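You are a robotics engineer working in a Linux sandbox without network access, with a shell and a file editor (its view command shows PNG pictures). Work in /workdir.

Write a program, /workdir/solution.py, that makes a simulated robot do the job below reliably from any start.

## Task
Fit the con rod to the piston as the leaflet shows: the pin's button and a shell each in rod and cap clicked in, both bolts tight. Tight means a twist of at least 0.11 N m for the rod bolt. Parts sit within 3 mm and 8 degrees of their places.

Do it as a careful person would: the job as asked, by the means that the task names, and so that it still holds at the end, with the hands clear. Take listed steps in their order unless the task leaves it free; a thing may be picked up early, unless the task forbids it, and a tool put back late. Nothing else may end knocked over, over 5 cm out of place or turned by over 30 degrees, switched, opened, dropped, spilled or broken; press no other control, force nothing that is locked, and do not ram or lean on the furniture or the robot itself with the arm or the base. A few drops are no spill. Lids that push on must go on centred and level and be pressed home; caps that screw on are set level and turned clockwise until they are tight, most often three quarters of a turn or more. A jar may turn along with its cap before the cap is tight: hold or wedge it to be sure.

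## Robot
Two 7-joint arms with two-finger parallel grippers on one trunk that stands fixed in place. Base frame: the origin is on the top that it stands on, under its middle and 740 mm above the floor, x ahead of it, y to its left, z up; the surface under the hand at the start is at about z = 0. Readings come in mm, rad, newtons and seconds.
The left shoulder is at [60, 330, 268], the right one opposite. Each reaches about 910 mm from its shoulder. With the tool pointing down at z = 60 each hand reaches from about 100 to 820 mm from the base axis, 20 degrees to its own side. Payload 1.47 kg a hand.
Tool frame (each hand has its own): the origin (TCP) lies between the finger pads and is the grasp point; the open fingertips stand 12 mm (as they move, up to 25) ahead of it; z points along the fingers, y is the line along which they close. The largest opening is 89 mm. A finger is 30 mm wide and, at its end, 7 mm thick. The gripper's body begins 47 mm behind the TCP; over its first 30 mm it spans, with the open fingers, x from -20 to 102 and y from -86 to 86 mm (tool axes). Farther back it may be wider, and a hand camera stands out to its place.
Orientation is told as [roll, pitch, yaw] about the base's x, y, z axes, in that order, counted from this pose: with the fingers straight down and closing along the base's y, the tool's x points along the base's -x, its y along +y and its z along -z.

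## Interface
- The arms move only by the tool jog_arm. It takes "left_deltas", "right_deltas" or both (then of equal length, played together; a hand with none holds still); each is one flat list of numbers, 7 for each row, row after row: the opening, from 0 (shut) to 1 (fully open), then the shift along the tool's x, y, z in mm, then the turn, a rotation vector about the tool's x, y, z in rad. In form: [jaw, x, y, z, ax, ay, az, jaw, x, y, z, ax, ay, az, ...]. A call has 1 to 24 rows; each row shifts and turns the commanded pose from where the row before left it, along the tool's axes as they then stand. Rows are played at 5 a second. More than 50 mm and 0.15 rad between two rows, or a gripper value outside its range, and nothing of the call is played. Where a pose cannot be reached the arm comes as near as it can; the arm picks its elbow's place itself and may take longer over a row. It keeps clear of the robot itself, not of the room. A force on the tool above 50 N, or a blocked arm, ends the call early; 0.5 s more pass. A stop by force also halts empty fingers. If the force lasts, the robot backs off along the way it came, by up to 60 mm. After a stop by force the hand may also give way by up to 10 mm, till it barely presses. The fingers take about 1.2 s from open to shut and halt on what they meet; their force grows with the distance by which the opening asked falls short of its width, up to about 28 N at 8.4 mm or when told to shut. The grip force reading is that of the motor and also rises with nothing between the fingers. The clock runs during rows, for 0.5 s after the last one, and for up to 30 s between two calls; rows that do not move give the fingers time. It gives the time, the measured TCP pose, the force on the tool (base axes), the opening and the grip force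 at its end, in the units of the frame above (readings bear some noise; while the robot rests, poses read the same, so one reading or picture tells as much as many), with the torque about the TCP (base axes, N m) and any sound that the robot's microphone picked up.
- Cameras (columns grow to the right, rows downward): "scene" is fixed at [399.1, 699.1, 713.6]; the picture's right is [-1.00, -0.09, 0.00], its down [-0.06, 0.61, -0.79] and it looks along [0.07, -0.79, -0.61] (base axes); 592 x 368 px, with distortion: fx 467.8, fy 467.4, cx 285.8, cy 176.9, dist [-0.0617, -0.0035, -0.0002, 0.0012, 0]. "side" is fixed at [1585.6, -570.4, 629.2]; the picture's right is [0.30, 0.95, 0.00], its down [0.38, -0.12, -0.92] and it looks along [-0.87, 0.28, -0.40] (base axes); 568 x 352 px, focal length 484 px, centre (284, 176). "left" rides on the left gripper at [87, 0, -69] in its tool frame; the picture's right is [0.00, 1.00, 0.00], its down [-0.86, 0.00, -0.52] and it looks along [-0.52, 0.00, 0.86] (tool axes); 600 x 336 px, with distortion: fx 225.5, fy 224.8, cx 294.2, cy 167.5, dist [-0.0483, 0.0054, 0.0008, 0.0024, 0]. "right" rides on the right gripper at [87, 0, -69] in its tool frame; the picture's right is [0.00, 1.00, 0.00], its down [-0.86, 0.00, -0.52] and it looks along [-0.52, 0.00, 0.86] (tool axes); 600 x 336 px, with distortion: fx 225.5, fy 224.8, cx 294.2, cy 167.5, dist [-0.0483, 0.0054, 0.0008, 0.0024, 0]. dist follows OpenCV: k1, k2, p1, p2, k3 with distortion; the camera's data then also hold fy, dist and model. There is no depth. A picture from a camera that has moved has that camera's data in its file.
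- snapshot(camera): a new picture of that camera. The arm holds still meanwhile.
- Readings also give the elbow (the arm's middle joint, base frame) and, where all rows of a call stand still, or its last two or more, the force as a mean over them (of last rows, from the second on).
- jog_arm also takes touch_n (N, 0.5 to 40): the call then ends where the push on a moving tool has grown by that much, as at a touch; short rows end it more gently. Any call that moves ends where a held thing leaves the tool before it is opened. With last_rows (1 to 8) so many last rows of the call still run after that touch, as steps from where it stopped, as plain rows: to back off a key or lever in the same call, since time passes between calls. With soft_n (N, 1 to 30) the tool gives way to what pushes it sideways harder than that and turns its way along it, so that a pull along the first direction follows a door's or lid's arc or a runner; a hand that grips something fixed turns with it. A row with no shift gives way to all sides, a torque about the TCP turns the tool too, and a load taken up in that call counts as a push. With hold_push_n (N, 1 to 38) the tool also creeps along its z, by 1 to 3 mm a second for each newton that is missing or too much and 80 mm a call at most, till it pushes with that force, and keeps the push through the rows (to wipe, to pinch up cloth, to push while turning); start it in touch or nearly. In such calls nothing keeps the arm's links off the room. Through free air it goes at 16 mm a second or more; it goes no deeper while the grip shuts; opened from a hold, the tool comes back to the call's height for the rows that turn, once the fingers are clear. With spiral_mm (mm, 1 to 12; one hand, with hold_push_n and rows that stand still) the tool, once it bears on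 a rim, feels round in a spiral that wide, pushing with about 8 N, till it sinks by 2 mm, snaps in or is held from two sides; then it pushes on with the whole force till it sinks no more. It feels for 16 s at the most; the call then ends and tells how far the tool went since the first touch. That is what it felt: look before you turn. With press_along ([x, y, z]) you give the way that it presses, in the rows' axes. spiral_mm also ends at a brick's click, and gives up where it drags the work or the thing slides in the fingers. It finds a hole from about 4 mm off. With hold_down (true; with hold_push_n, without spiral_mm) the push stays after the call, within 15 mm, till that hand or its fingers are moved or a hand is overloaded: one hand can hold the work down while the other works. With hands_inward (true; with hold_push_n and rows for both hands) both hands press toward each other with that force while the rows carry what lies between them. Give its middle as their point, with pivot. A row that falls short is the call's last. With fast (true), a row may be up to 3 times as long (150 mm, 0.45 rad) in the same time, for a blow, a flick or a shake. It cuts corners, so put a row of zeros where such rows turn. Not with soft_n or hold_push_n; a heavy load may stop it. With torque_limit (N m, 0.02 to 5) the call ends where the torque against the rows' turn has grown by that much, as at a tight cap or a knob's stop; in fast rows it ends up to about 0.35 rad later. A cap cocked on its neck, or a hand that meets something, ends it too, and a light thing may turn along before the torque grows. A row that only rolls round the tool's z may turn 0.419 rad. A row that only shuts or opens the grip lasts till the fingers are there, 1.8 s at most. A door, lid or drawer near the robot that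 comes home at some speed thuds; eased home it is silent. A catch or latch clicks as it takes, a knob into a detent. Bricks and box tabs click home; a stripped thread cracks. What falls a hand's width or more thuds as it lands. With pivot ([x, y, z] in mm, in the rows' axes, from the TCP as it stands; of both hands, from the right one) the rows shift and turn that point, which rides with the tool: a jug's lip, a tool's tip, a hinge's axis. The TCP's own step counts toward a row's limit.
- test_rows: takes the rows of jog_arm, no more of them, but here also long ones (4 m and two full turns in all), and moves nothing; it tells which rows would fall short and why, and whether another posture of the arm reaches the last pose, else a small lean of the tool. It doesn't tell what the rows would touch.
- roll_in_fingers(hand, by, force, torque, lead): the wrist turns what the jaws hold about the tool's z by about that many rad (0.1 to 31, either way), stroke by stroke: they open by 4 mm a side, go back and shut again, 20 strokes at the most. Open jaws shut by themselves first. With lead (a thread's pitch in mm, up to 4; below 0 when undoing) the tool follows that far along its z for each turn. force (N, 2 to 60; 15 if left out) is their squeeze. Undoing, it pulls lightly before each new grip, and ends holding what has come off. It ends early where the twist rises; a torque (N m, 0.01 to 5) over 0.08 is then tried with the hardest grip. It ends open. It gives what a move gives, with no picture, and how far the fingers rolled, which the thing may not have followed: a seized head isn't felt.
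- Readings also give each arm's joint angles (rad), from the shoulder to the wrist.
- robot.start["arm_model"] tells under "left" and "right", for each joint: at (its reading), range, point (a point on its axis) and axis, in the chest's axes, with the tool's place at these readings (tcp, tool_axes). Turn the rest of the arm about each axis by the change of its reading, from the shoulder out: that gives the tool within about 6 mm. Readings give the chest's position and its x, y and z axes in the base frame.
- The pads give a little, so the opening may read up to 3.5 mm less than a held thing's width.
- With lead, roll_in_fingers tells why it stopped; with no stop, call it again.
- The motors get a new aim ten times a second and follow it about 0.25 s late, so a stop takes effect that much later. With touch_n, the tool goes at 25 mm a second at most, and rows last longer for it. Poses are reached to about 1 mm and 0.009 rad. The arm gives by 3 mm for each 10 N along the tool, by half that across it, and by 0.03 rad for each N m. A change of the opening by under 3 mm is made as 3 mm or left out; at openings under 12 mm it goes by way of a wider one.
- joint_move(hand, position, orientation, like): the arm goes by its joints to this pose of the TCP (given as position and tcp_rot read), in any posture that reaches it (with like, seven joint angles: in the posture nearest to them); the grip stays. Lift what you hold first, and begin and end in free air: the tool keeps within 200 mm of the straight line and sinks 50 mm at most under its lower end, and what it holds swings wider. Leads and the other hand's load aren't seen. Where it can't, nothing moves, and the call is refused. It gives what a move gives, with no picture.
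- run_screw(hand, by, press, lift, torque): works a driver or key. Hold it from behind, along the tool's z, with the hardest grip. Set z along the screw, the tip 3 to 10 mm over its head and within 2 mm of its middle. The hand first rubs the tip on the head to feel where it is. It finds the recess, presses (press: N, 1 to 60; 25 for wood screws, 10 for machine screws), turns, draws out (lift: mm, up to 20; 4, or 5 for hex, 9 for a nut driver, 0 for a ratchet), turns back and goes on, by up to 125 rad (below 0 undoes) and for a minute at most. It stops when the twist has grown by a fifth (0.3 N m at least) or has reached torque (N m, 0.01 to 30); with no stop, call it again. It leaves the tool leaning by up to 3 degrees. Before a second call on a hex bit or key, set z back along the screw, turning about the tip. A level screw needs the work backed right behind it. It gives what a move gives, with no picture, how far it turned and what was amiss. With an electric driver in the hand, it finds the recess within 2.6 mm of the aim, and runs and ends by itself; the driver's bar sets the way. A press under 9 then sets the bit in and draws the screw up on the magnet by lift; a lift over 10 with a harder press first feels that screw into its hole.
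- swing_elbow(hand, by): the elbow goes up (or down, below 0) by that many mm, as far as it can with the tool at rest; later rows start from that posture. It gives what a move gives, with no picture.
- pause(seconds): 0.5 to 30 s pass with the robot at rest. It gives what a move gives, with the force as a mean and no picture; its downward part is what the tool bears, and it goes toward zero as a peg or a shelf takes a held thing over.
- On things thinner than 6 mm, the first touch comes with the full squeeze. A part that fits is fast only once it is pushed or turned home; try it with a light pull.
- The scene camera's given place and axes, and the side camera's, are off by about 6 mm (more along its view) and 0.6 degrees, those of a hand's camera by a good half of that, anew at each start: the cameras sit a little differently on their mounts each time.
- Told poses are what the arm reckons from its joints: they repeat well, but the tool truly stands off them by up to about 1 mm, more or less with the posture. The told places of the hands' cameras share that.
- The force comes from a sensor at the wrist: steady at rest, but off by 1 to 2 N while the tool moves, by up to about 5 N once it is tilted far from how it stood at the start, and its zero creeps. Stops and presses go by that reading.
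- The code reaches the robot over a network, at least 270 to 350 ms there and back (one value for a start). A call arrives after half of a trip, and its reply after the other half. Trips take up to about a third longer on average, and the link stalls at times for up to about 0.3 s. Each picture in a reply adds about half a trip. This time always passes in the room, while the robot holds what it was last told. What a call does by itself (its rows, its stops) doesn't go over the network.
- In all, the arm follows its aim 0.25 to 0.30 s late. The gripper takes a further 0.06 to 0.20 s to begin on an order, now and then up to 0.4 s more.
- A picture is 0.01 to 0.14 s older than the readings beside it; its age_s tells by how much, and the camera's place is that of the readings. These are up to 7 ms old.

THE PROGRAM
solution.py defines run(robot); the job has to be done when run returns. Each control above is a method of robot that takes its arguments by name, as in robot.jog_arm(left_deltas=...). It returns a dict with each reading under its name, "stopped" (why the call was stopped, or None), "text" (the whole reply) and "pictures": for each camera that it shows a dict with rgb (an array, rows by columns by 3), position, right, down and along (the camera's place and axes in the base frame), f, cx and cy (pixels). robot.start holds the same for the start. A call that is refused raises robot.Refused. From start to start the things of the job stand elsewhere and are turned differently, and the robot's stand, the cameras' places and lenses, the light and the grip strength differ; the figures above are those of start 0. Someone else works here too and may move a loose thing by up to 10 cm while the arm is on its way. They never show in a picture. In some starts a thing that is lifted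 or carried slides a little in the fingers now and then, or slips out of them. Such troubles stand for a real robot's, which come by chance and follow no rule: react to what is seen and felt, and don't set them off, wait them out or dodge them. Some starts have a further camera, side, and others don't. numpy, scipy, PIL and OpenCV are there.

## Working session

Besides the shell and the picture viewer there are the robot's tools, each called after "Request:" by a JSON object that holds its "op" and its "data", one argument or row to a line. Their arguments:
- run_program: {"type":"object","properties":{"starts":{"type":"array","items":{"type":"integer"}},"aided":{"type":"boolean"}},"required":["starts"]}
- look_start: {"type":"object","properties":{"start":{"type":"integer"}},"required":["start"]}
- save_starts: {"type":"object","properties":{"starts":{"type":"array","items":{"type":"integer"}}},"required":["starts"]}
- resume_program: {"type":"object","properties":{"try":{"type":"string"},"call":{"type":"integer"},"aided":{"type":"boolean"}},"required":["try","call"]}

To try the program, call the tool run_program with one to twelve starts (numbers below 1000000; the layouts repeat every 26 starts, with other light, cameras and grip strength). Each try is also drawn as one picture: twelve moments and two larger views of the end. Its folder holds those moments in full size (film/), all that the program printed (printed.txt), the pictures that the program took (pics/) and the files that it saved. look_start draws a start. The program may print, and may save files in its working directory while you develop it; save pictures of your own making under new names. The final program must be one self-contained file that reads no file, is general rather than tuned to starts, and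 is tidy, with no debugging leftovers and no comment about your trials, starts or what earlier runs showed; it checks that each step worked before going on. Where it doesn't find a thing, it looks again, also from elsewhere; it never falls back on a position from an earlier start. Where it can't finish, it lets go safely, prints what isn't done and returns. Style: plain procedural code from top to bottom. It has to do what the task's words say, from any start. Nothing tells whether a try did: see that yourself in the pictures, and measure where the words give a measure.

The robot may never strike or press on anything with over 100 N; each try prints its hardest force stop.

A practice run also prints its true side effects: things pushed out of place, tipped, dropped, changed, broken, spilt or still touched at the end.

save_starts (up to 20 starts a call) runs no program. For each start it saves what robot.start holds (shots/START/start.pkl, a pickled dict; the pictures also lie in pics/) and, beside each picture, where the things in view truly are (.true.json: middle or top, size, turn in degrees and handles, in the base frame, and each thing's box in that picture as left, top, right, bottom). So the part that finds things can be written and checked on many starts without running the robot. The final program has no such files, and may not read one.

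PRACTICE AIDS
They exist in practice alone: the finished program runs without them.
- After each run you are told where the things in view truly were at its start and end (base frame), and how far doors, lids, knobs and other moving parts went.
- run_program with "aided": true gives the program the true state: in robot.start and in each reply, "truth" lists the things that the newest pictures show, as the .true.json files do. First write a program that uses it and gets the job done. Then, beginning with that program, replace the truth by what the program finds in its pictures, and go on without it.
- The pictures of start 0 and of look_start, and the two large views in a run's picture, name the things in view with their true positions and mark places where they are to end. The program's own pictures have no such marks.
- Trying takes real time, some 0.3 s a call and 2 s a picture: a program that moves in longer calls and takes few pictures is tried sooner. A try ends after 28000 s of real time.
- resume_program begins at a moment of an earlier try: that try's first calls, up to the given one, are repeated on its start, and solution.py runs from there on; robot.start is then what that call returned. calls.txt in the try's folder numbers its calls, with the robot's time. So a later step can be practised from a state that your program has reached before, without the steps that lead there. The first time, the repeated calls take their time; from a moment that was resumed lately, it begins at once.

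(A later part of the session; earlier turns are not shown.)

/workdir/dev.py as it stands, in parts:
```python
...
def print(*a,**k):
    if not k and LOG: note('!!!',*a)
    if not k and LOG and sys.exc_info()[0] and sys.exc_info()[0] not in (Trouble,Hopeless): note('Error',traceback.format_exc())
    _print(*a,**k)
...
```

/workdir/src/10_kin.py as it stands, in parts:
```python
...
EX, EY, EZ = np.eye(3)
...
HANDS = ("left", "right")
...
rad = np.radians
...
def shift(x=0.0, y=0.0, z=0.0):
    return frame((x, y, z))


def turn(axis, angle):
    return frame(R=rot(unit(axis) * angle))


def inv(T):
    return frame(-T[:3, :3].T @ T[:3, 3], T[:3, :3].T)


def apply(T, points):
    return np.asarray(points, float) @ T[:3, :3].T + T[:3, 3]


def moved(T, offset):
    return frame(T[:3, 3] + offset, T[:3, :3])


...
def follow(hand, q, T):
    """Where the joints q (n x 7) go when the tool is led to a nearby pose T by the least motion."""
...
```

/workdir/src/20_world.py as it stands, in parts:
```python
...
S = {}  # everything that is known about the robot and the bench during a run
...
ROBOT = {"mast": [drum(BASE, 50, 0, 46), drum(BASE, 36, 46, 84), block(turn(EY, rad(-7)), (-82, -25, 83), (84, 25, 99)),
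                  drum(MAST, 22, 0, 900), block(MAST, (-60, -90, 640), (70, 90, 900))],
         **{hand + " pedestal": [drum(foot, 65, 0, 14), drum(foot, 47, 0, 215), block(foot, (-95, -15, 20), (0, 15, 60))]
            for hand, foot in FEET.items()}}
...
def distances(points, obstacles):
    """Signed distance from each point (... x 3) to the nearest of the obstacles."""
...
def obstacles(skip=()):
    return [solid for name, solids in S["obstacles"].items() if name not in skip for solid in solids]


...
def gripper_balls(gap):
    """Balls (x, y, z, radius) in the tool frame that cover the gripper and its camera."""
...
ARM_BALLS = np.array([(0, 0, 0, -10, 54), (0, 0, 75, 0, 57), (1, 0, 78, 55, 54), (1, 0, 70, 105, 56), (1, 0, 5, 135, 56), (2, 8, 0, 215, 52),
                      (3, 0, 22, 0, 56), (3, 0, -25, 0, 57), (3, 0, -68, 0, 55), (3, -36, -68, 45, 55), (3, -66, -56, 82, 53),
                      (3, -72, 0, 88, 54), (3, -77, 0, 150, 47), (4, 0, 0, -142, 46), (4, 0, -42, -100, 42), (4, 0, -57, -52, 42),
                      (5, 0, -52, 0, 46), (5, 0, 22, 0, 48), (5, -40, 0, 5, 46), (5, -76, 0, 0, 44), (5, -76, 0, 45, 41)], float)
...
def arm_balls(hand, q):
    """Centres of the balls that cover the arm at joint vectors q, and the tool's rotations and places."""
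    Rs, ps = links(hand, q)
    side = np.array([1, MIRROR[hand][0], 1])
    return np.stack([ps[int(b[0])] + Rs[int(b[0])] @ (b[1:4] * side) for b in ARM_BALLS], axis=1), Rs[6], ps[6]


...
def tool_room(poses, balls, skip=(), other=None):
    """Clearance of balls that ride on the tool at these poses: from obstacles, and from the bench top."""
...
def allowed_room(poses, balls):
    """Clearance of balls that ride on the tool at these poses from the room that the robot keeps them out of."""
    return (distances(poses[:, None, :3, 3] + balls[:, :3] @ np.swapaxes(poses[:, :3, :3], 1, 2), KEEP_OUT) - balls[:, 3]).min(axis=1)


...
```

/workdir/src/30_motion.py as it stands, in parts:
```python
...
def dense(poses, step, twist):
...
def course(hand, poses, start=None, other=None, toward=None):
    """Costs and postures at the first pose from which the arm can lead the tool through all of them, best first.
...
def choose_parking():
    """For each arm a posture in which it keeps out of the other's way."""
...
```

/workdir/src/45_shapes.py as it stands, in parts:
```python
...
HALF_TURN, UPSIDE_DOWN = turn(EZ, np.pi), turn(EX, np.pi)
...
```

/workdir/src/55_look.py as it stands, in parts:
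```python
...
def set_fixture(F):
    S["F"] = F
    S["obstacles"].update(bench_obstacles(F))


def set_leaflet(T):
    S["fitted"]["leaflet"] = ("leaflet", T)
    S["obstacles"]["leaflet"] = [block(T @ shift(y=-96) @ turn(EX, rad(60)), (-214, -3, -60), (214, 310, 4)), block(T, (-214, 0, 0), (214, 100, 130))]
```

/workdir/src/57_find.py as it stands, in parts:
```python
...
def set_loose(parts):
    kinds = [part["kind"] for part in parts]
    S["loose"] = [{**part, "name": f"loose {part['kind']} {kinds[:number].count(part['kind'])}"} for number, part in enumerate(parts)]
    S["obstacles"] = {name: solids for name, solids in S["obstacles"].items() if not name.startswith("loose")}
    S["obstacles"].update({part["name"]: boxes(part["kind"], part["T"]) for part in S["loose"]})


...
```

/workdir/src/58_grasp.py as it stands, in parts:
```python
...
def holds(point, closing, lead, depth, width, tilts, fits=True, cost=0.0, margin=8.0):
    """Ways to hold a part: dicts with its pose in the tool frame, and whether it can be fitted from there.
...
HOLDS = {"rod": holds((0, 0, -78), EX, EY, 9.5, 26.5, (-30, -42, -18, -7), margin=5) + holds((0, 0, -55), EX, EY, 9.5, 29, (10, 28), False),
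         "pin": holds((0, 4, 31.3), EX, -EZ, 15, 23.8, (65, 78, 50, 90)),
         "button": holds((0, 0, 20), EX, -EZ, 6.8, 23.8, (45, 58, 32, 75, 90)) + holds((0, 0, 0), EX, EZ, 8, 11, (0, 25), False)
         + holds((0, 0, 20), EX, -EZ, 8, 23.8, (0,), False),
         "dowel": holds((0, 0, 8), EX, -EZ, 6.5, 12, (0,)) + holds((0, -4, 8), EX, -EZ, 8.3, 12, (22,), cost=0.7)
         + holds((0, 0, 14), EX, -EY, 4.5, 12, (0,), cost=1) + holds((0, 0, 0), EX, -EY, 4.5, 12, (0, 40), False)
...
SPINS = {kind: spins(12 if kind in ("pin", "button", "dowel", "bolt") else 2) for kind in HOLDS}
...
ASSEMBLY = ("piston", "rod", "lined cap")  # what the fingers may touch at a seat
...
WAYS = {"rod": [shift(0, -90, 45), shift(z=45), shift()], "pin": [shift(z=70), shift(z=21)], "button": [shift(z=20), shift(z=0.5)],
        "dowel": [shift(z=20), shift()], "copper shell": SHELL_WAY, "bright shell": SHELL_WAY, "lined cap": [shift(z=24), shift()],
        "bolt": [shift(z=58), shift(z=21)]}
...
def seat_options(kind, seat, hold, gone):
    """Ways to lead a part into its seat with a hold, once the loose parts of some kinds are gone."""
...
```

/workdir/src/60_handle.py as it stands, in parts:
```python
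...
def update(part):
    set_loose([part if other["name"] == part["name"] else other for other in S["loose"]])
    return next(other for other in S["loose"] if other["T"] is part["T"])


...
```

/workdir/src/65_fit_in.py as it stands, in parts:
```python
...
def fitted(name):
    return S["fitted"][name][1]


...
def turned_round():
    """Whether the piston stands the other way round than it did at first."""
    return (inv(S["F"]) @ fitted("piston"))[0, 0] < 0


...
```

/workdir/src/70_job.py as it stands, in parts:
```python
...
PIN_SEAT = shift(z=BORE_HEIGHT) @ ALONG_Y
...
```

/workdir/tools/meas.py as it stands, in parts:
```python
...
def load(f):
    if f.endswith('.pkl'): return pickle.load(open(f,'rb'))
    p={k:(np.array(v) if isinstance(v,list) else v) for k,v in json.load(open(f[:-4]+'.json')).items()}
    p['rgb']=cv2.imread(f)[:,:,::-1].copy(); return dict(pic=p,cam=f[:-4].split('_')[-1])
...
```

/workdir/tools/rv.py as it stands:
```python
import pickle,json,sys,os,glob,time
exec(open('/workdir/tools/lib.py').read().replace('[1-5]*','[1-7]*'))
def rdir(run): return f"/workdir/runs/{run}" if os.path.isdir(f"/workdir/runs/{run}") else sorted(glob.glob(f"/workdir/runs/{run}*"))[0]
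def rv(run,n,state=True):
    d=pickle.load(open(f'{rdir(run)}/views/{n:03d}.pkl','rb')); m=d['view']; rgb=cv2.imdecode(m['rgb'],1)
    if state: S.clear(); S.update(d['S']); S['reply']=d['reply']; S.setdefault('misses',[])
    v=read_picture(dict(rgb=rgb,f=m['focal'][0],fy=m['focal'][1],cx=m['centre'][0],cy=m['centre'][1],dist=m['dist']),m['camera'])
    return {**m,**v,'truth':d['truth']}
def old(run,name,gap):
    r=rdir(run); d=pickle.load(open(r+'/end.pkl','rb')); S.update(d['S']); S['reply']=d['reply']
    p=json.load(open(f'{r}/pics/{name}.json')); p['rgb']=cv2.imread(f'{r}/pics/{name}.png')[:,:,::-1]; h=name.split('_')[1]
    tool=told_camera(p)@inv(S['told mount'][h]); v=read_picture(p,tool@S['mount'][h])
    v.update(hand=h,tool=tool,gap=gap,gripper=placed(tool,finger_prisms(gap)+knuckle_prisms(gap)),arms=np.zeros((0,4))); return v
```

```bash
cd /workdir && cat > tools/t80.py <<'E'
exec(open('/workdir/tools/rv.py').read())
run=sys.argv[1]
d=pickle.load(open(f'{rdir(run)}/step2.pkl','rb')); S.clear(); S.update(d['S']); S['reply']=d['reply']; S.update(failures=0,misses=[])
set_leaflet(fitted('leaflet'))
print('F',S['F'][:2,3].round(), 'leaflet',(inv(S['F'])@fitted('leaflet'))[:2,3].round(), 'turned',turned_round())
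L=S['obstacles']['leaflet']
for G,nm in ((np.eye(4),'as is'),(HALF_TURN,'turned')):
  seat=fitted('piston')@G@PIN_SEAT
  print(nm,'pin comes from',seat[:3,2].round(2))
  for i,hold in enumerate(HOLDS['pin']):
    for j,Sp in enumerate(SPINS['pin']):
        poses=[seat@Sp@st@inv(hold['part']) for st in WAYS['pin']]
        if poses[0][2,2]>0.1: continue
        balls=gripper_balls(hold['width']); big=balls[balls[:,3]>=5]
        def lf(T):
            c=apply(T,big[:,:3]); dd=distances(c,L)-big[:,3]; return round(float(dd.min()),1),int(dd.argmin())
        def oth(T):
            c=apply(T,big[:,:3]); dd=distances(c,obstacles(['leaflet']))-big[:,3]; return round(float(min(dd.min(),(c[:,2]-big[:,3]).min(),allowed_room(T[None],balls)[0]+1.5)),1)
        allp=[moved(poses[0],55*EZ),poses[0]@shift(z=-55),*poses,poses[-1]@shift(z=-55)]
        o=[oth(T) for T in allp]
        if min(o[2:4])>0 and min(lf(T)[0] for T in poses)>-15: print(' hold',i,'spin',j,'leaf',[lf(T) for T in allp],'other',o)
E
python3 tools/t80.py 037_start11
```

```text
F [ 210. -250.] leaflet [-167.  324.] turned True
as is pin comes from [ 1. -0.  0.]
 hold 0 spin 8 leaf [(41.6, 22), (63.2, 13), (31.8, 22), (62.4, 22), (84.3, 22)] other [35.9, 52.2, 22.3, 17.3, 53.8]
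 hold 1 spin 8 leaf [(-8.2, 12), (24.5, 12), (-8.2, 12), (10.6, 12), (41.2, 12)] other [65.8, 52.2, 22.3, 22.5, 53.8]
 hold 2 spin 4 leaf [(74.7, 22), (65.1, 22), (47.2, 22), (87.1, 22), (105.0, 22)] other [10.8, 43.1, 5.1, 8.9, 38.8]
 hold 2 spin 8 leaf [(70.6, 22), (85.9, 13), (58.5, 22), (91.3, 22), (122.0, 22)] other [10.4, 54.6, 11.3, 8.6, 38.3]
 hold 3 spin 4 leaf [(25.1, 12), (15.5, 12), (-2.4, 12), (37.5, 12), (55.4, 12)] other [54.2, 43.1, 5.1, 8.4, 40.4]
 hold 3 spin 5 leaf [(32.6, 25), (27.0, 25), (5.1, 25), (45.0, 25), (66.9, 25)] other [53.0, 64.3, 30.6, 1.3, 19.1]
 hold 3 spin 6 leaf [(24.7, 25), (14.8, 25), (-2.8, 25), (37.2, 25), (54.7, 25)] other [59.9, 70.1, 46.6, 4.7, 27.2]
 hold 3 spin 7 leaf [(15.5, 25), (16.6, 12), (-5.7, 12), (34.3, 12), (52.4, 12)] other [52.5, 63.8, 38.9, 0.9, 18.7]
 hold 3 spin 8 leaf [(22.7, 12), (61.5, 12), (21.6, 12), (42.4, 12), (79.0, 12)] other [53.7, 54.6, 27.5, 13.2, 40.8]
 hold 4 spin 5 leaf [(23.5, 10), (-8.3, 10), (-4.0, 10), (35.9, 10), (31.6, 10)] other [65.8, 71.4, 17.9, 10.6, 49.4]
 hold 4 spin 6 leaf [(15.8, 10), (-19.4, 10), (-11.7, 10), (28.5, 10), (20.5, 10)] other [73.9, 82.1, 29.9, 14.1, 56.0]
 hold 4 spin 7 leaf [(7.2, 10), (-9.3, 22), (-14.3, 23), (26.2, 23), (17.7, 23)] other [65.4, 75.9, 24.0, 10.2, 48.9]
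 hold 4 spin 8 leaf [(10.1, 22), (24.6, 22), (2.3, 22), (30.7, 22), (41.3, 22)] other [58.4, 42.8, 14.0, 23.4, 44.4]
 hold 7 spin 4 leaf [(53.0, 12), (53.3, 12), (25.5, 12), (65.4, 12), (93.2, 12)] other [30.1, 43.9, 4.8, 4.6, 20.8]
 hold 7 spin 8 leaf [(52.7, 12), (93.1, 12), (48.3, 12), (72.9, 12), (114.9, 12)] other [29.7, 53.1, 30.1, 4.5, 20.3]
turned pin comes from [-1.  0.  0.]
```

View /workdir/runs/037_start11/film.png

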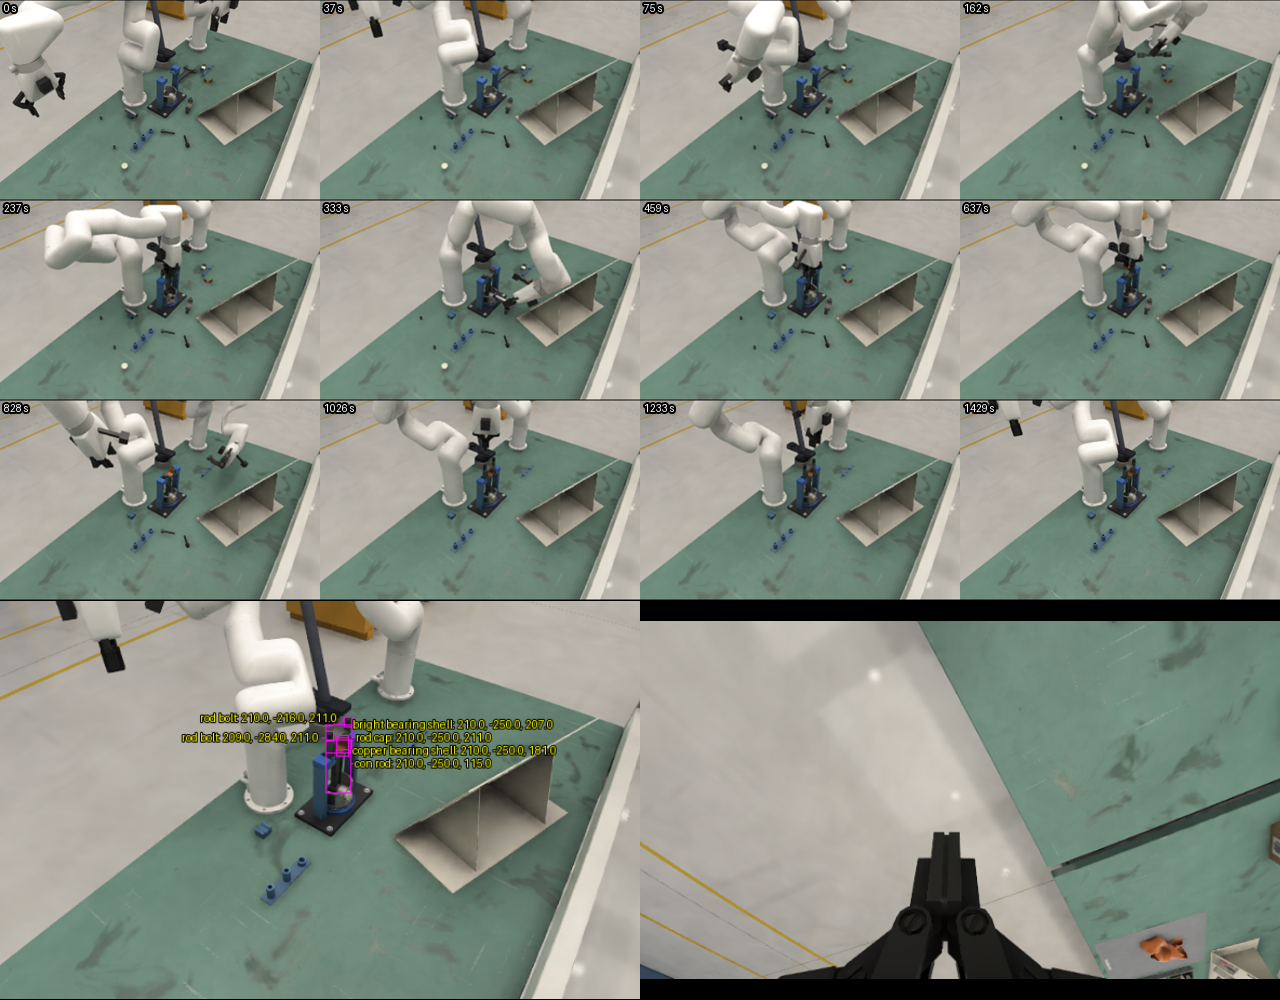

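```bash
cd /workdir && cat > tools/t81.py <<'E'
exec(open('/workdir/tools/rv.py').read())
run=sys.argv[1]
d=pickle.load(open(f'{rdir(run)}/step2.pkl','rb')); S.clear(); S.update(d['S']); S['reply']=d['reply']; S.update(failures=0,misses=[])
S['obstacles'].update(ROBOT); set_fixture(S['F']); set_leaflet(fitted('leaflet')); choose_parking()
L=S['obstacles']['leaflet']
seat=fitted('piston')@PIN_SEAT
for i,hold in enumerate(HOLDS['pin']):
    for o in seat_options('pin',seat,hold,HOLDS):
        res=[]
        for hand in HANDS:
            c,q=course(hand,o['poses'])
            keep=S['obstacles'].pop('leaflet'); c2,q2=course(hand,o['poses']); S['obstacles']['leaflet']=keep
            best=[]
            for qq in q2:
                m=[]
                for T in dense(o['poses'],45,0.25):
                    qq=follow(hand,qq[None],T)[0][0]; ce=arm_balls(hand,qq[None])[0][0]; dd=distances(ce,L)-ARM_BALLS[:,4]; m.append((round(float(dd.min()),1),int(dd.argmin())))
                best.append((min(m),m))
            res.append((hand,c[:1].round(1),c2[:1].round(1),max(best)[1] if best else None))
        print('hold',i,'spin',round(np.degrees(np.arctan2(o['turn'][1,0],o['turn'][0,0]))),round(o['cost'],1),o['poses'][0][:3,3].round(),[r for r in res if r[3]])
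E
python3 tools/t81.py 037_start11
```

```text
(no output)
```

```bash
cd /workdir && cat > tools/t82.py <<'E'
exec(open('/workdir/tools/rv.py').read())
run=sys.argv[1]
d=pickle.load(open(f'{rdir(run)}/step2.pkl','rb')); S.clear(); S.update(d['S']); S['reply']=d['reply']; S.update(failures=0,misses=[])
S['obstacles'].update(ROBOT); set_fixture(S['F']); set_leaflet(fitted('leaflet')); choose_parking()
seat=fitted('piston')@PIN_SEAT
print(len(HOLDS['pin']),[h['open'] for h in HOLDS['pin']], list(S['obstacles']))
hold=HOLDS['pin'][0]; G=SPINS['pin'][8]
poses=[seat@G@st@inv(hold['part']) for st in WAYS['pin']]
leave=poses[-1]@shift(z=-55)
for nm,pp,gap in (('leave',[poses[-1],leave],hold['open']),('way',poses,hold['width'])):
    st=np.array(dense(pp,12,0.1)); balls=gripper_balls(gap); f=balls[:,3]<5
    print(nm,[x.min().round(1) for x in tool_room(st,balls[f],ASSEMBLY)],[x.min().round(1) for x in tool_room(st,balls[~f])],allowed_room(st,balls).min())
    for k,ob in S['obstacles'].items():
        c=st[:,None,:3,3]+balls[:,:3]@np.swapaxes(st[:,:3,:3],1,2); dd=distances(c,ob)-balls[:,3]
        if dd.min()<8: print('   ',k,dd.min().round(1),balls[dd.min(axis=0).argmin()])
E
python3 tools/t82.py 037_start11; cat tools/lib.py
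```

```text
8 [39.8, 39.8, 39.8, 39.8, 39.8, 39.8, 39.8, 39.8] ['mast', 'left pedestal', 'right pedestal', 'posts', 'piston', 'holders', 'wall', 'cartons', 'leaflet', 'rod', 'loose copper shell 0', 'loose cap 0', 'loose bolt 0', 'loose bolt 1', 'loose bright shell 0', 'loose button 0', 'loose dowel 0', 'loose dowel 1']
leave [np.float64(-2.9), np.float64(24.4)] [np.float64(17.3), np.float64(26.8)] 67.59334564208984
    posts -2.9 [ 12.   -23.1   20.89   3.2 ]
    piston 5.1 [ 12.   -23.1   20.89   3.2 ]
way [np.float64(-3.1), np.float64(30.9)] [np.float64(17.3), np.float64(29.9)] 67.59334564208984
    posts 2.0 [ 12.   -15.1   21.92   3.2 ]
    piston 4.6 [ 12.   -15.1   21.92   3.2 ]
    loose cap 0 -3.1 [-12.   -15.1   21.92   3.2 ]
import pickle,json,sys,os,glob,time
for f in sorted(glob.glob('/workdir/src/[1-5]*.py')): exec(compile(open(f).read(),f,'exec'))
np.set_printoptions(precision=2,suppress=True,linewidth=170)
def camT(p): return frame(p['position'],Rotation.from_matrix(np.stack([p['right'],p['down'],p['along']],1)).as_matrix())
def ld(pat):
    f=glob.glob(pat if pat.startswith(('/','runs')) else 'runs/%s_*/s%s*.pkl'%tuple(pat.split(':')))[0]
    d=pickle.load(open(f,'rb')); d['name']=f; return d
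def draw(view,items,scale=3,g=0.7,crop=None,pad=25):
    im=(255*(view['rgb'][:,:,::-1]/255.).clip(0,1)**g).astype(np.uint8)
    px=[seen_edges(view,m,T,c)[1] for m,T,c in items]
    if crop is None:
        a=np.concatenate(px) if px and sum(map(len,px)) else np.array([[0,0],[600,336]]); crop=[*np.maximum(a.min(0)-pad,0).astype(int),*(a.max(0)+pad).astype(int)]
    im=cv2.resize(im[crop[1]:crop[3],crop[0]:crop[2]],None,fx=scale,fy=scale,interpolation=cv2.INTER_CUBIC)
    for k,p in enumerate(px):
        for x,y in (p-crop[:2]+0.5)*scale: cv2.circle(im,(int(x),int(y)),0 if scale<3 else 1,[(0,0,255),(0,255,255),(255,0,255),(255,255,0)][k%4],-1)
    return im
def label(im,t): cv2.putText(im,t,(2,12),0,0.42,(0,0,0),3); cv2.putText(im,t,(2,12),0,0.42,(0,255,255),1); return im
def sheet(ims,out,width=1900):
    rows=[[]]
    for i in ims:
        if rows[-1] and sum(j.shape[1]+3 for j in rows[-1])+i.shape[1]>width: rows.append([])
        rows[-1].append(i)
    def hcat(ims):
        h=max(i.shape[0] for i in ims); return np.hstack([np.pad(i,((0,h-i.shape[0]),(0,3),(0,0))) for i in ims])
    rows=[hcat(r) for r in rows]; w=max(r.shape[1] for r in rows)
    cv2.imwrite(out,np.vstack([np.pad(r,((0,3),(0,w-r.shape[1]),(0,0))) for r in rows]))
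def vec2T(x): return frame(x[:3],rot(np.array(x[3:6])))
def T2vec(T): return np.r_[T[:3,3],np.degrees(rotvec(T[:3,:3]))]
F0=frame([382.3,-183.8,0],rot(EZ*rad(135)))
from scipy.spatial import cKDTree
from scipy.optimize import least_squares
NOM=frame([86.9,0,-69.2],rot(rad([-24.4,-24.4,87.6])))
def adjust(P,sig,obs,rounds=(3,2.5,2,1.5),quiet=False):
    """P: dict of numbers; sig: prior sigma of the free ones; obs: list of (view, f) with f(P)->(camera, model, T, cover)"""
    names=list(sig); x0=np.array([P[n] for n in names],float); sg=np.array([sig[n] for n in names]); x=x0.copy()
    for reach in rounds:
        cur={**P,**dict(zip(names,x))}; Js=[];rs=[];ws=[]
        for v,f in obs:
            used=set()
            class Spy(dict):
                def __getitem__(s,k): used.add(k); return dict.__getitem__(s,k)
            C,m,T,cov=f(Spy(cur)); v['camera']=C; pts,px,n=seen_edges(v,m,T,cov)
            if len(pts)<5: continue
            off,cl=edge_offsets(v,px,n,reach); J=np.zeros((len(px),len(names)))
            loc=apply(inv(T),pts); i0=cKDTree(m['edges'][:,0]).query(loc)[1]; tang=m['edges'][i0,1]
            key=np.c_[loc,0.7*(m['edges'][i0,2]+m['edges'][i0,3])]
            for j,nm in enumerate(names):
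                if nm not in used: continue
                e=min(0.05,sg[j]*0.1); C2,m2,T2,_=f({**cur,nm:cur[nm]+e}); v['camera']=C2
                if m2 is m: l2=loc
                else:
                    dd,i=cKDTree(np.c_[m2['edges'][:,0],0.7*(m2['edges'][:,2]+m2['edges'][:,3])]).query(key); dl=m2['edges'][i,0]-loc; dl-=np.sum(dl*tang,1)[:,None]*tang
                    dl[norm(dl,axis=1)>4*e]=0; l2=loc+dl
                J[:,j]=np.sum((project(v,apply(T2,l2))-px)*n,1)/e
            v['camera']=C; Js.append(J); rs.append(off); ws.append(cl*min(1,150/len(cl)))
        J=np.concatenate(Js)*sg; r=np.concatenate(rs); w0=np.concatenate(ws); st=np.zeros(len(x))
        for _ in range(5):
            w=w0/(1+((r-J@st)/(0.3*reach))**2); H=J.T@(J*w[:,None])+np.eye(len(x)); st=np.linalg.solve(H,J.T@(w*r)-(x-x0)/sg)
        x=x+st*sg
    sd=np.sqrt(np.diag(np.linalg.inv(H)))*sg
    if not quiet: print('  '.join(f'{n}={a:.2f}±{b:.2f}' for n,a,b in zip(names,x,sd) if not n.startswith('_')), 'rms',np.sqrt(np.sum(w*r*r)/w.sum()).round(2))
    return {**P,**dict(zip(names,x))}
_cache={}
def cached(fn,*a,spacing=1.5):
    k=(fn.__name__,)+tuple(a)
    if k not in _cache:
        if len(_cache)>400: _cache.clear()
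        _cache[k]=shape(fn(*a),spacing)
    return _cache[k]
def six(P,k): return frame([P[k+str(i)] for i in range(3)],rot(rad([P[k+str(i)] for i in range(3,6)])))
def add6(P,sig,k,st,sr,val=(0,)*6):
    for i,s in enumerate(list(np.broadcast_to(st,3))+list(np.broadcast_to(sr,3))):
        P[k+str(i)]=val[i]
        if s>0: sig[k+str(i)]=s
def mountP(P,k): D=six(P,k); return frame(NOM[:3,3]+D[:3,3],D[:3,:3]@NOM[:3,:3])
import re
def load_dump(path):
    d=pickle.load(open(path,'rb')); S.clear(); S.update(d['S']); S['reply']=d['reply']
    def fat(v): return {**v,**read_picture(dict(rgb=v['rgb'],f=v['focal'][0],fy=v['focal'][1],cx=v['centre'][0],cy=v['centre'][1],dist=v['dist']),v['camera'])}
    return [fat(v) for v in d['views']]
KIND={'con rod':'rod','gudgeon pin':'pin','rod cap':'cap','ring dowel':'dowel','pin button':'button','copper bearing shell':'copper shell','bright bearing shell':'bright shell','rod bolt':'bolt','leaflet':'leaflet','slipper piston':'piston','parts carton':'carton'}
def truth(s):
    T={}
    for k in range(s%26,40,26):
      for f in glob.glob(f'/workdir/shots/{k}/pics/*.true.json'):
        for t in json.load(open(f))['things']: T[(t['name'],tuple(t['centre']))]={**t,'kind':KIND[t['name']]}
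    return list(T.values())
def true_F(s):
    p=[t for t in truth(s) if t['kind']=='piston'][0]; return frame([*p['centre'][:2],0],rot(EZ*rad(p['yaw'])))
```

```bash
cd /workdir && cat src/45_shapes.py | sed -n 1,88p; cat > tools/t83.py <<'E'
exec(open('/workdir/tools/rv.py').read())
run=sys.argv[1]
d=pickle.load(open(f'{rdir(run)}/step2.pkl','rb')); S.clear(); S.update(d['S']); S['reply']=d['reply']; S.update(failures=0,misses=[])
S['obstacles'].update(ROBOT); set_fixture(S['F']); set_leaflet(fitted('leaflet')); choose_parking(); set_loose([])
L=S['obstacles']['leaflet']
seat=fitted('piston')@PIN_SEAT
rows=[]
for tilt in (50,58,65,72,78,84,90,96):
  for side,hold in enumerate(holds((0, 4, 31.3), EX, -EZ, 15, 23.8, (tilt,))):
    for a in range(0,360,10):
        poses=[seat@turn(EZ,rad(a))@st@inv(hold['part']) for st in WAYS['pin']]
        if poses[0][2,2]>0.1: continue
        leave=poses[-1]@shift(z=-55); r=[]
        for pp,gap in (([poses[-1],leave],hold['open']),(poses,hold['width'])):
            st=np.array(dense(pp,12,0.1)); balls=gripper_balls(gap); f=balls[:,3]<5
            c=st[:,None,:3,3]+balls[:,:3]@np.swapaxes(st[:,:3,:3],1,2)
            r.append((np.min(tool_room(st,balls[f],ASSEMBLY)),np.min(tool_room(st,balls[~f],['leaflet'])),(distances(c,L)-balls[:,3]).min()))
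        r=np.min(r,axis=0)
        if r[0]>0.5 and r[1]>1.5 and r[2]>-4: rows.append((tilt,side,a,*r.round(1),[course(h,poses)[0][:1].round(1) for h in HANDS]))
for r in rows: print(*r)
E
python3 tools/t83.py 037_start11
```

```text
# ----------------------------------------------------------------------------------------------
# The things of the job. Rod, cap and shells have their origin in the middle of the big end, with
# x through the bolts and z as they stand when fitted; round parts have z along their axis.
# The fixture's x runs through its posts and its y along the piston's bore, the way the pin goes in.
# ----------------------------------------------------------------------------------------------
BORE_HEIGHT, SPLIT_HEIGHT, BOLT_SPAN, CAP_HEIGHT = 54.0, 194.0, 34.0, 34.0
SIDES = (-1, 1)
HALF_TURN, UPSIDE_DOWN = turn(EZ, np.pi), turn(EX, np.pi)
ON_SIDE = turn(EX, np.pi / 2)


def half_ring(outer, inner, half_width, side):
    return prism(ALONG_Y, -half_width, half_width, np.r_[arc(outer, 0, 180 * side, step=10), arc(inner, 180 * side, 0, step=10)])


def finger_prisms(gap):
    y, z = gap / 2, tip(gap)
    return [part for s in SIDES for part in (cuboid((-14.6, 14.6), (s * y, s * (y + 2)), (z - 38.1, z - 0.8)),
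                                             cuboid((-16.1, 16.1), (s * (y + 2), s * (y + 6.9)), (z - 38.3, z)),
                                             cuboid((-7.9, 7.9), (s * (y + 6.9), s * (y + 14)), (z - 58, z - 11.2)))]


def knuckle_prisms(gap):
    y, z = gap / 2 + 11, tip(gap) - 48
    return [prism(ALONG_X, -16, 16, [(s * (y - 12), z + 4), (s * (y - 5), z + 10), (s * (y + 7), z + 10), (s * (y + 50), z - 25),
                                     (s * 50, -75), (0, -75), (0, -45)]) for s in SIDES]


def fixture_prisms():
    found = [cuboid((-95.2, 95.2), (-56.3, 56.3), (0, 9.7)), tube(9.7, 21.6, 50, 42.5)]
    for s in SIDES:
        found += [tube(9.7, 11.8, 7.9, 0, (s * 82, t * 43)) for t in SIDES]
        found += [cuboid((s * 56.8, s * 70.7), (-15.8, 15.8), (9.7, 170.6)), cuboid((s * 29.6, s * 56.8), (-15.8, 15.8), (163.1, 170.6)),
                  cuboid((s * 46.9, s * 72), (-16, 16), (170.6, 184.6))]
        found += [cuboid((s * 34, s * 42.8), (t * 12.6, t * 16), (170.6, 184.6)) for t in SIDES]
    return found


def piston_prisms():
    bosses = [prism(ALONG_Y, s * 13, s * 33.3, circle(18, (0, BORE_HEIGHT)), circle(12.6, (0, BORE_HEIGHT))) for s in SIDES]
    skirts = [prism(np.eye(4), 34, 78, np.r_[arc(42, a - 50, a + 50, step=10), arc(38, a + 50, a - 50, step=10)]) for a in (0, 180)]
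    return [tube(12, 34, 42), *bosses, *skirts, prism(ALONG_Y, -41, -33.3, circle(12, (0, BORE_HEIGHT)))]


def rod_prisms():
    found = [half_ring(32.5, 25.4, 12, -1), prism(ALONG_Y, -11, 11, circle(17.5, (0, -140)), circle(12.6, (0, -140))),
             prism(ALONG_Y, -3, 3, [(-11.2, -30), (11.2, -30), (6.1, -125), (-6.1, -125)])]
    for s in SIDES:
        found += [tube(-22, -6, 8.3, 4, (s * BOLT_SPAN, 0)), tube(-6, 0, 8.3, 6.6, (s * BOLT_SPAN, 0)),
                  prism(ALONG_Y, -7, 7, [(s * 15.5, -28), (s * 11.2, -28), (s * 6.1, -128), (s * 10.4, -128)])]
    return found


def cap_prisms():
    return [half_ring(32.5, 25.4, 12, 1)] + [tube(low, high, 8.3, bore, (s * BOLT_SPAN, 0))
                                             for s in SIDES for low, high, bore in ((0, 10, 6.7), (10, CAP_HEIGHT, 4.3))]


def leaflet_prisms():
    board = prism(ALONG_X, -210, 210, [(-96, 0), (-94, 0), (58, 264), (56, 265)])
    return [board, cuboid((-210, 210), (-96, 96), (0, 2)), prism(ALONG_X, -110, 110, [(-94, 0), (96, 0), (58, 264)])]


SHELL = [half_ring(25.1, 22.5, 11, -1)]
PRISMS = {"fixture": fixture_prisms(), "piston": piston_prisms(), "rod": rod_prisms(), "cap": cap_prisms(),
          "lined cap": cap_prisms() + placed(UPSIDE_DOWN, SHELL), "copper shell": SHELL, "bright shell": SHELL,
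          "pin": [tube(-31.3, 31.3, 11.9, 6.3)], "button": [tube(0, 12, 5.5), tube(12, 20, 11.9)], "dowel": [tube(-8, 8, 6, 4)],
          "bolt": [tube(-47.7, 0, 3.8), tube(0, 2, 8.2), tube(2, 13.8, 7.6)], "leaflet": leaflet_prisms()}
SHAPES = {kind: shape(prisms, {"fixture": 2.0, "leaflet": 6.0}.get(kind, 0.8)) for kind, prisms in PRISMS.items()}

# How each part can lie on the bench: its pose, the turn about the vertical after which it looks the same (0 if round),
# and how much less likely that is than the way it is laid out; above 1, it leans on something.
SHELL_RESTS = [(shift(z=25.1), 180, 0), (shift(z=11) @ ON_SIDE, 360, 1), (UPSIDE_DOWN, 180, 1)]
CAP_RESTS = [(shift(z=CAP_HEIGHT) @ UPSIDE_DOWN, 180, 0), (shift(z=12) @ ON_SIDE, 360, 1), (np.eye(4), 180, 1)]
RESTS = {"rod": [(shift(z=12) @ ON_SIDE @ shift(z=79), 360, 0)],
         "pin": [(shift(z=26) @ ON_SIDE, 180, 0), (shift(z=12) @ ON_SIDE, 180, 0), (shift(z=31.5), 0, 1),
                 *[(shift(z=31.3 * np.cos(tilt) + 11.9 * np.sin(tilt)) @ turn(EX, tilt), 360, 1.2) for tilt in rad([80, 70, 55])]],
         "button": [(np.eye(4), 0, 0), (shift(z=20) @ UPSIDE_DOWN, 0, 0.3), (shift(z=9.5) @ turn(EX, rad(57)) @ shift(z=-10), 360, 0.3),
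                    (shift(z=12) @ ON_SIDE @ shift(z=-12), 360, 1)],
         "dowel": [(shift(z=8), 0, 0), (shift(z=6) @ ON_SIDE, 180, 1)],
         "copper shell": SHELL_RESTS, "bright shell": SHELL_RESTS, "cap": CAP_RESTS, "lined cap": CAP_RESTS,
         "bolt": [(shift(z=6.4) @ turn(EX, rad(85)) @ shift(z=17), 360, 0)]}
MIDDLE = {kind: (SHAPES[kind]["edges"][:, 0].min(axis=0) + SHAPES[kind]["edges"][:, 0].max(axis=0)) / 2 for kind in RESTS}
# How red each part looks and how bright beside the mat, as logarithms.
TINTS = {"rod": (0, -0.3), "cap": (0, -0.4), "lined cap": (0, -0.25), "pin": (0, 0.15), "button": (0, 0.4), "dowel": (-0.12, -0.45),
         "copper shell": (0.38, -0.3), "bright shell": (0, 0.05), "bolt": (-0.1, -0.8)}
78 1 180 5.8 4.7 -2.8 [array([1.4]), array([0.4])]
```

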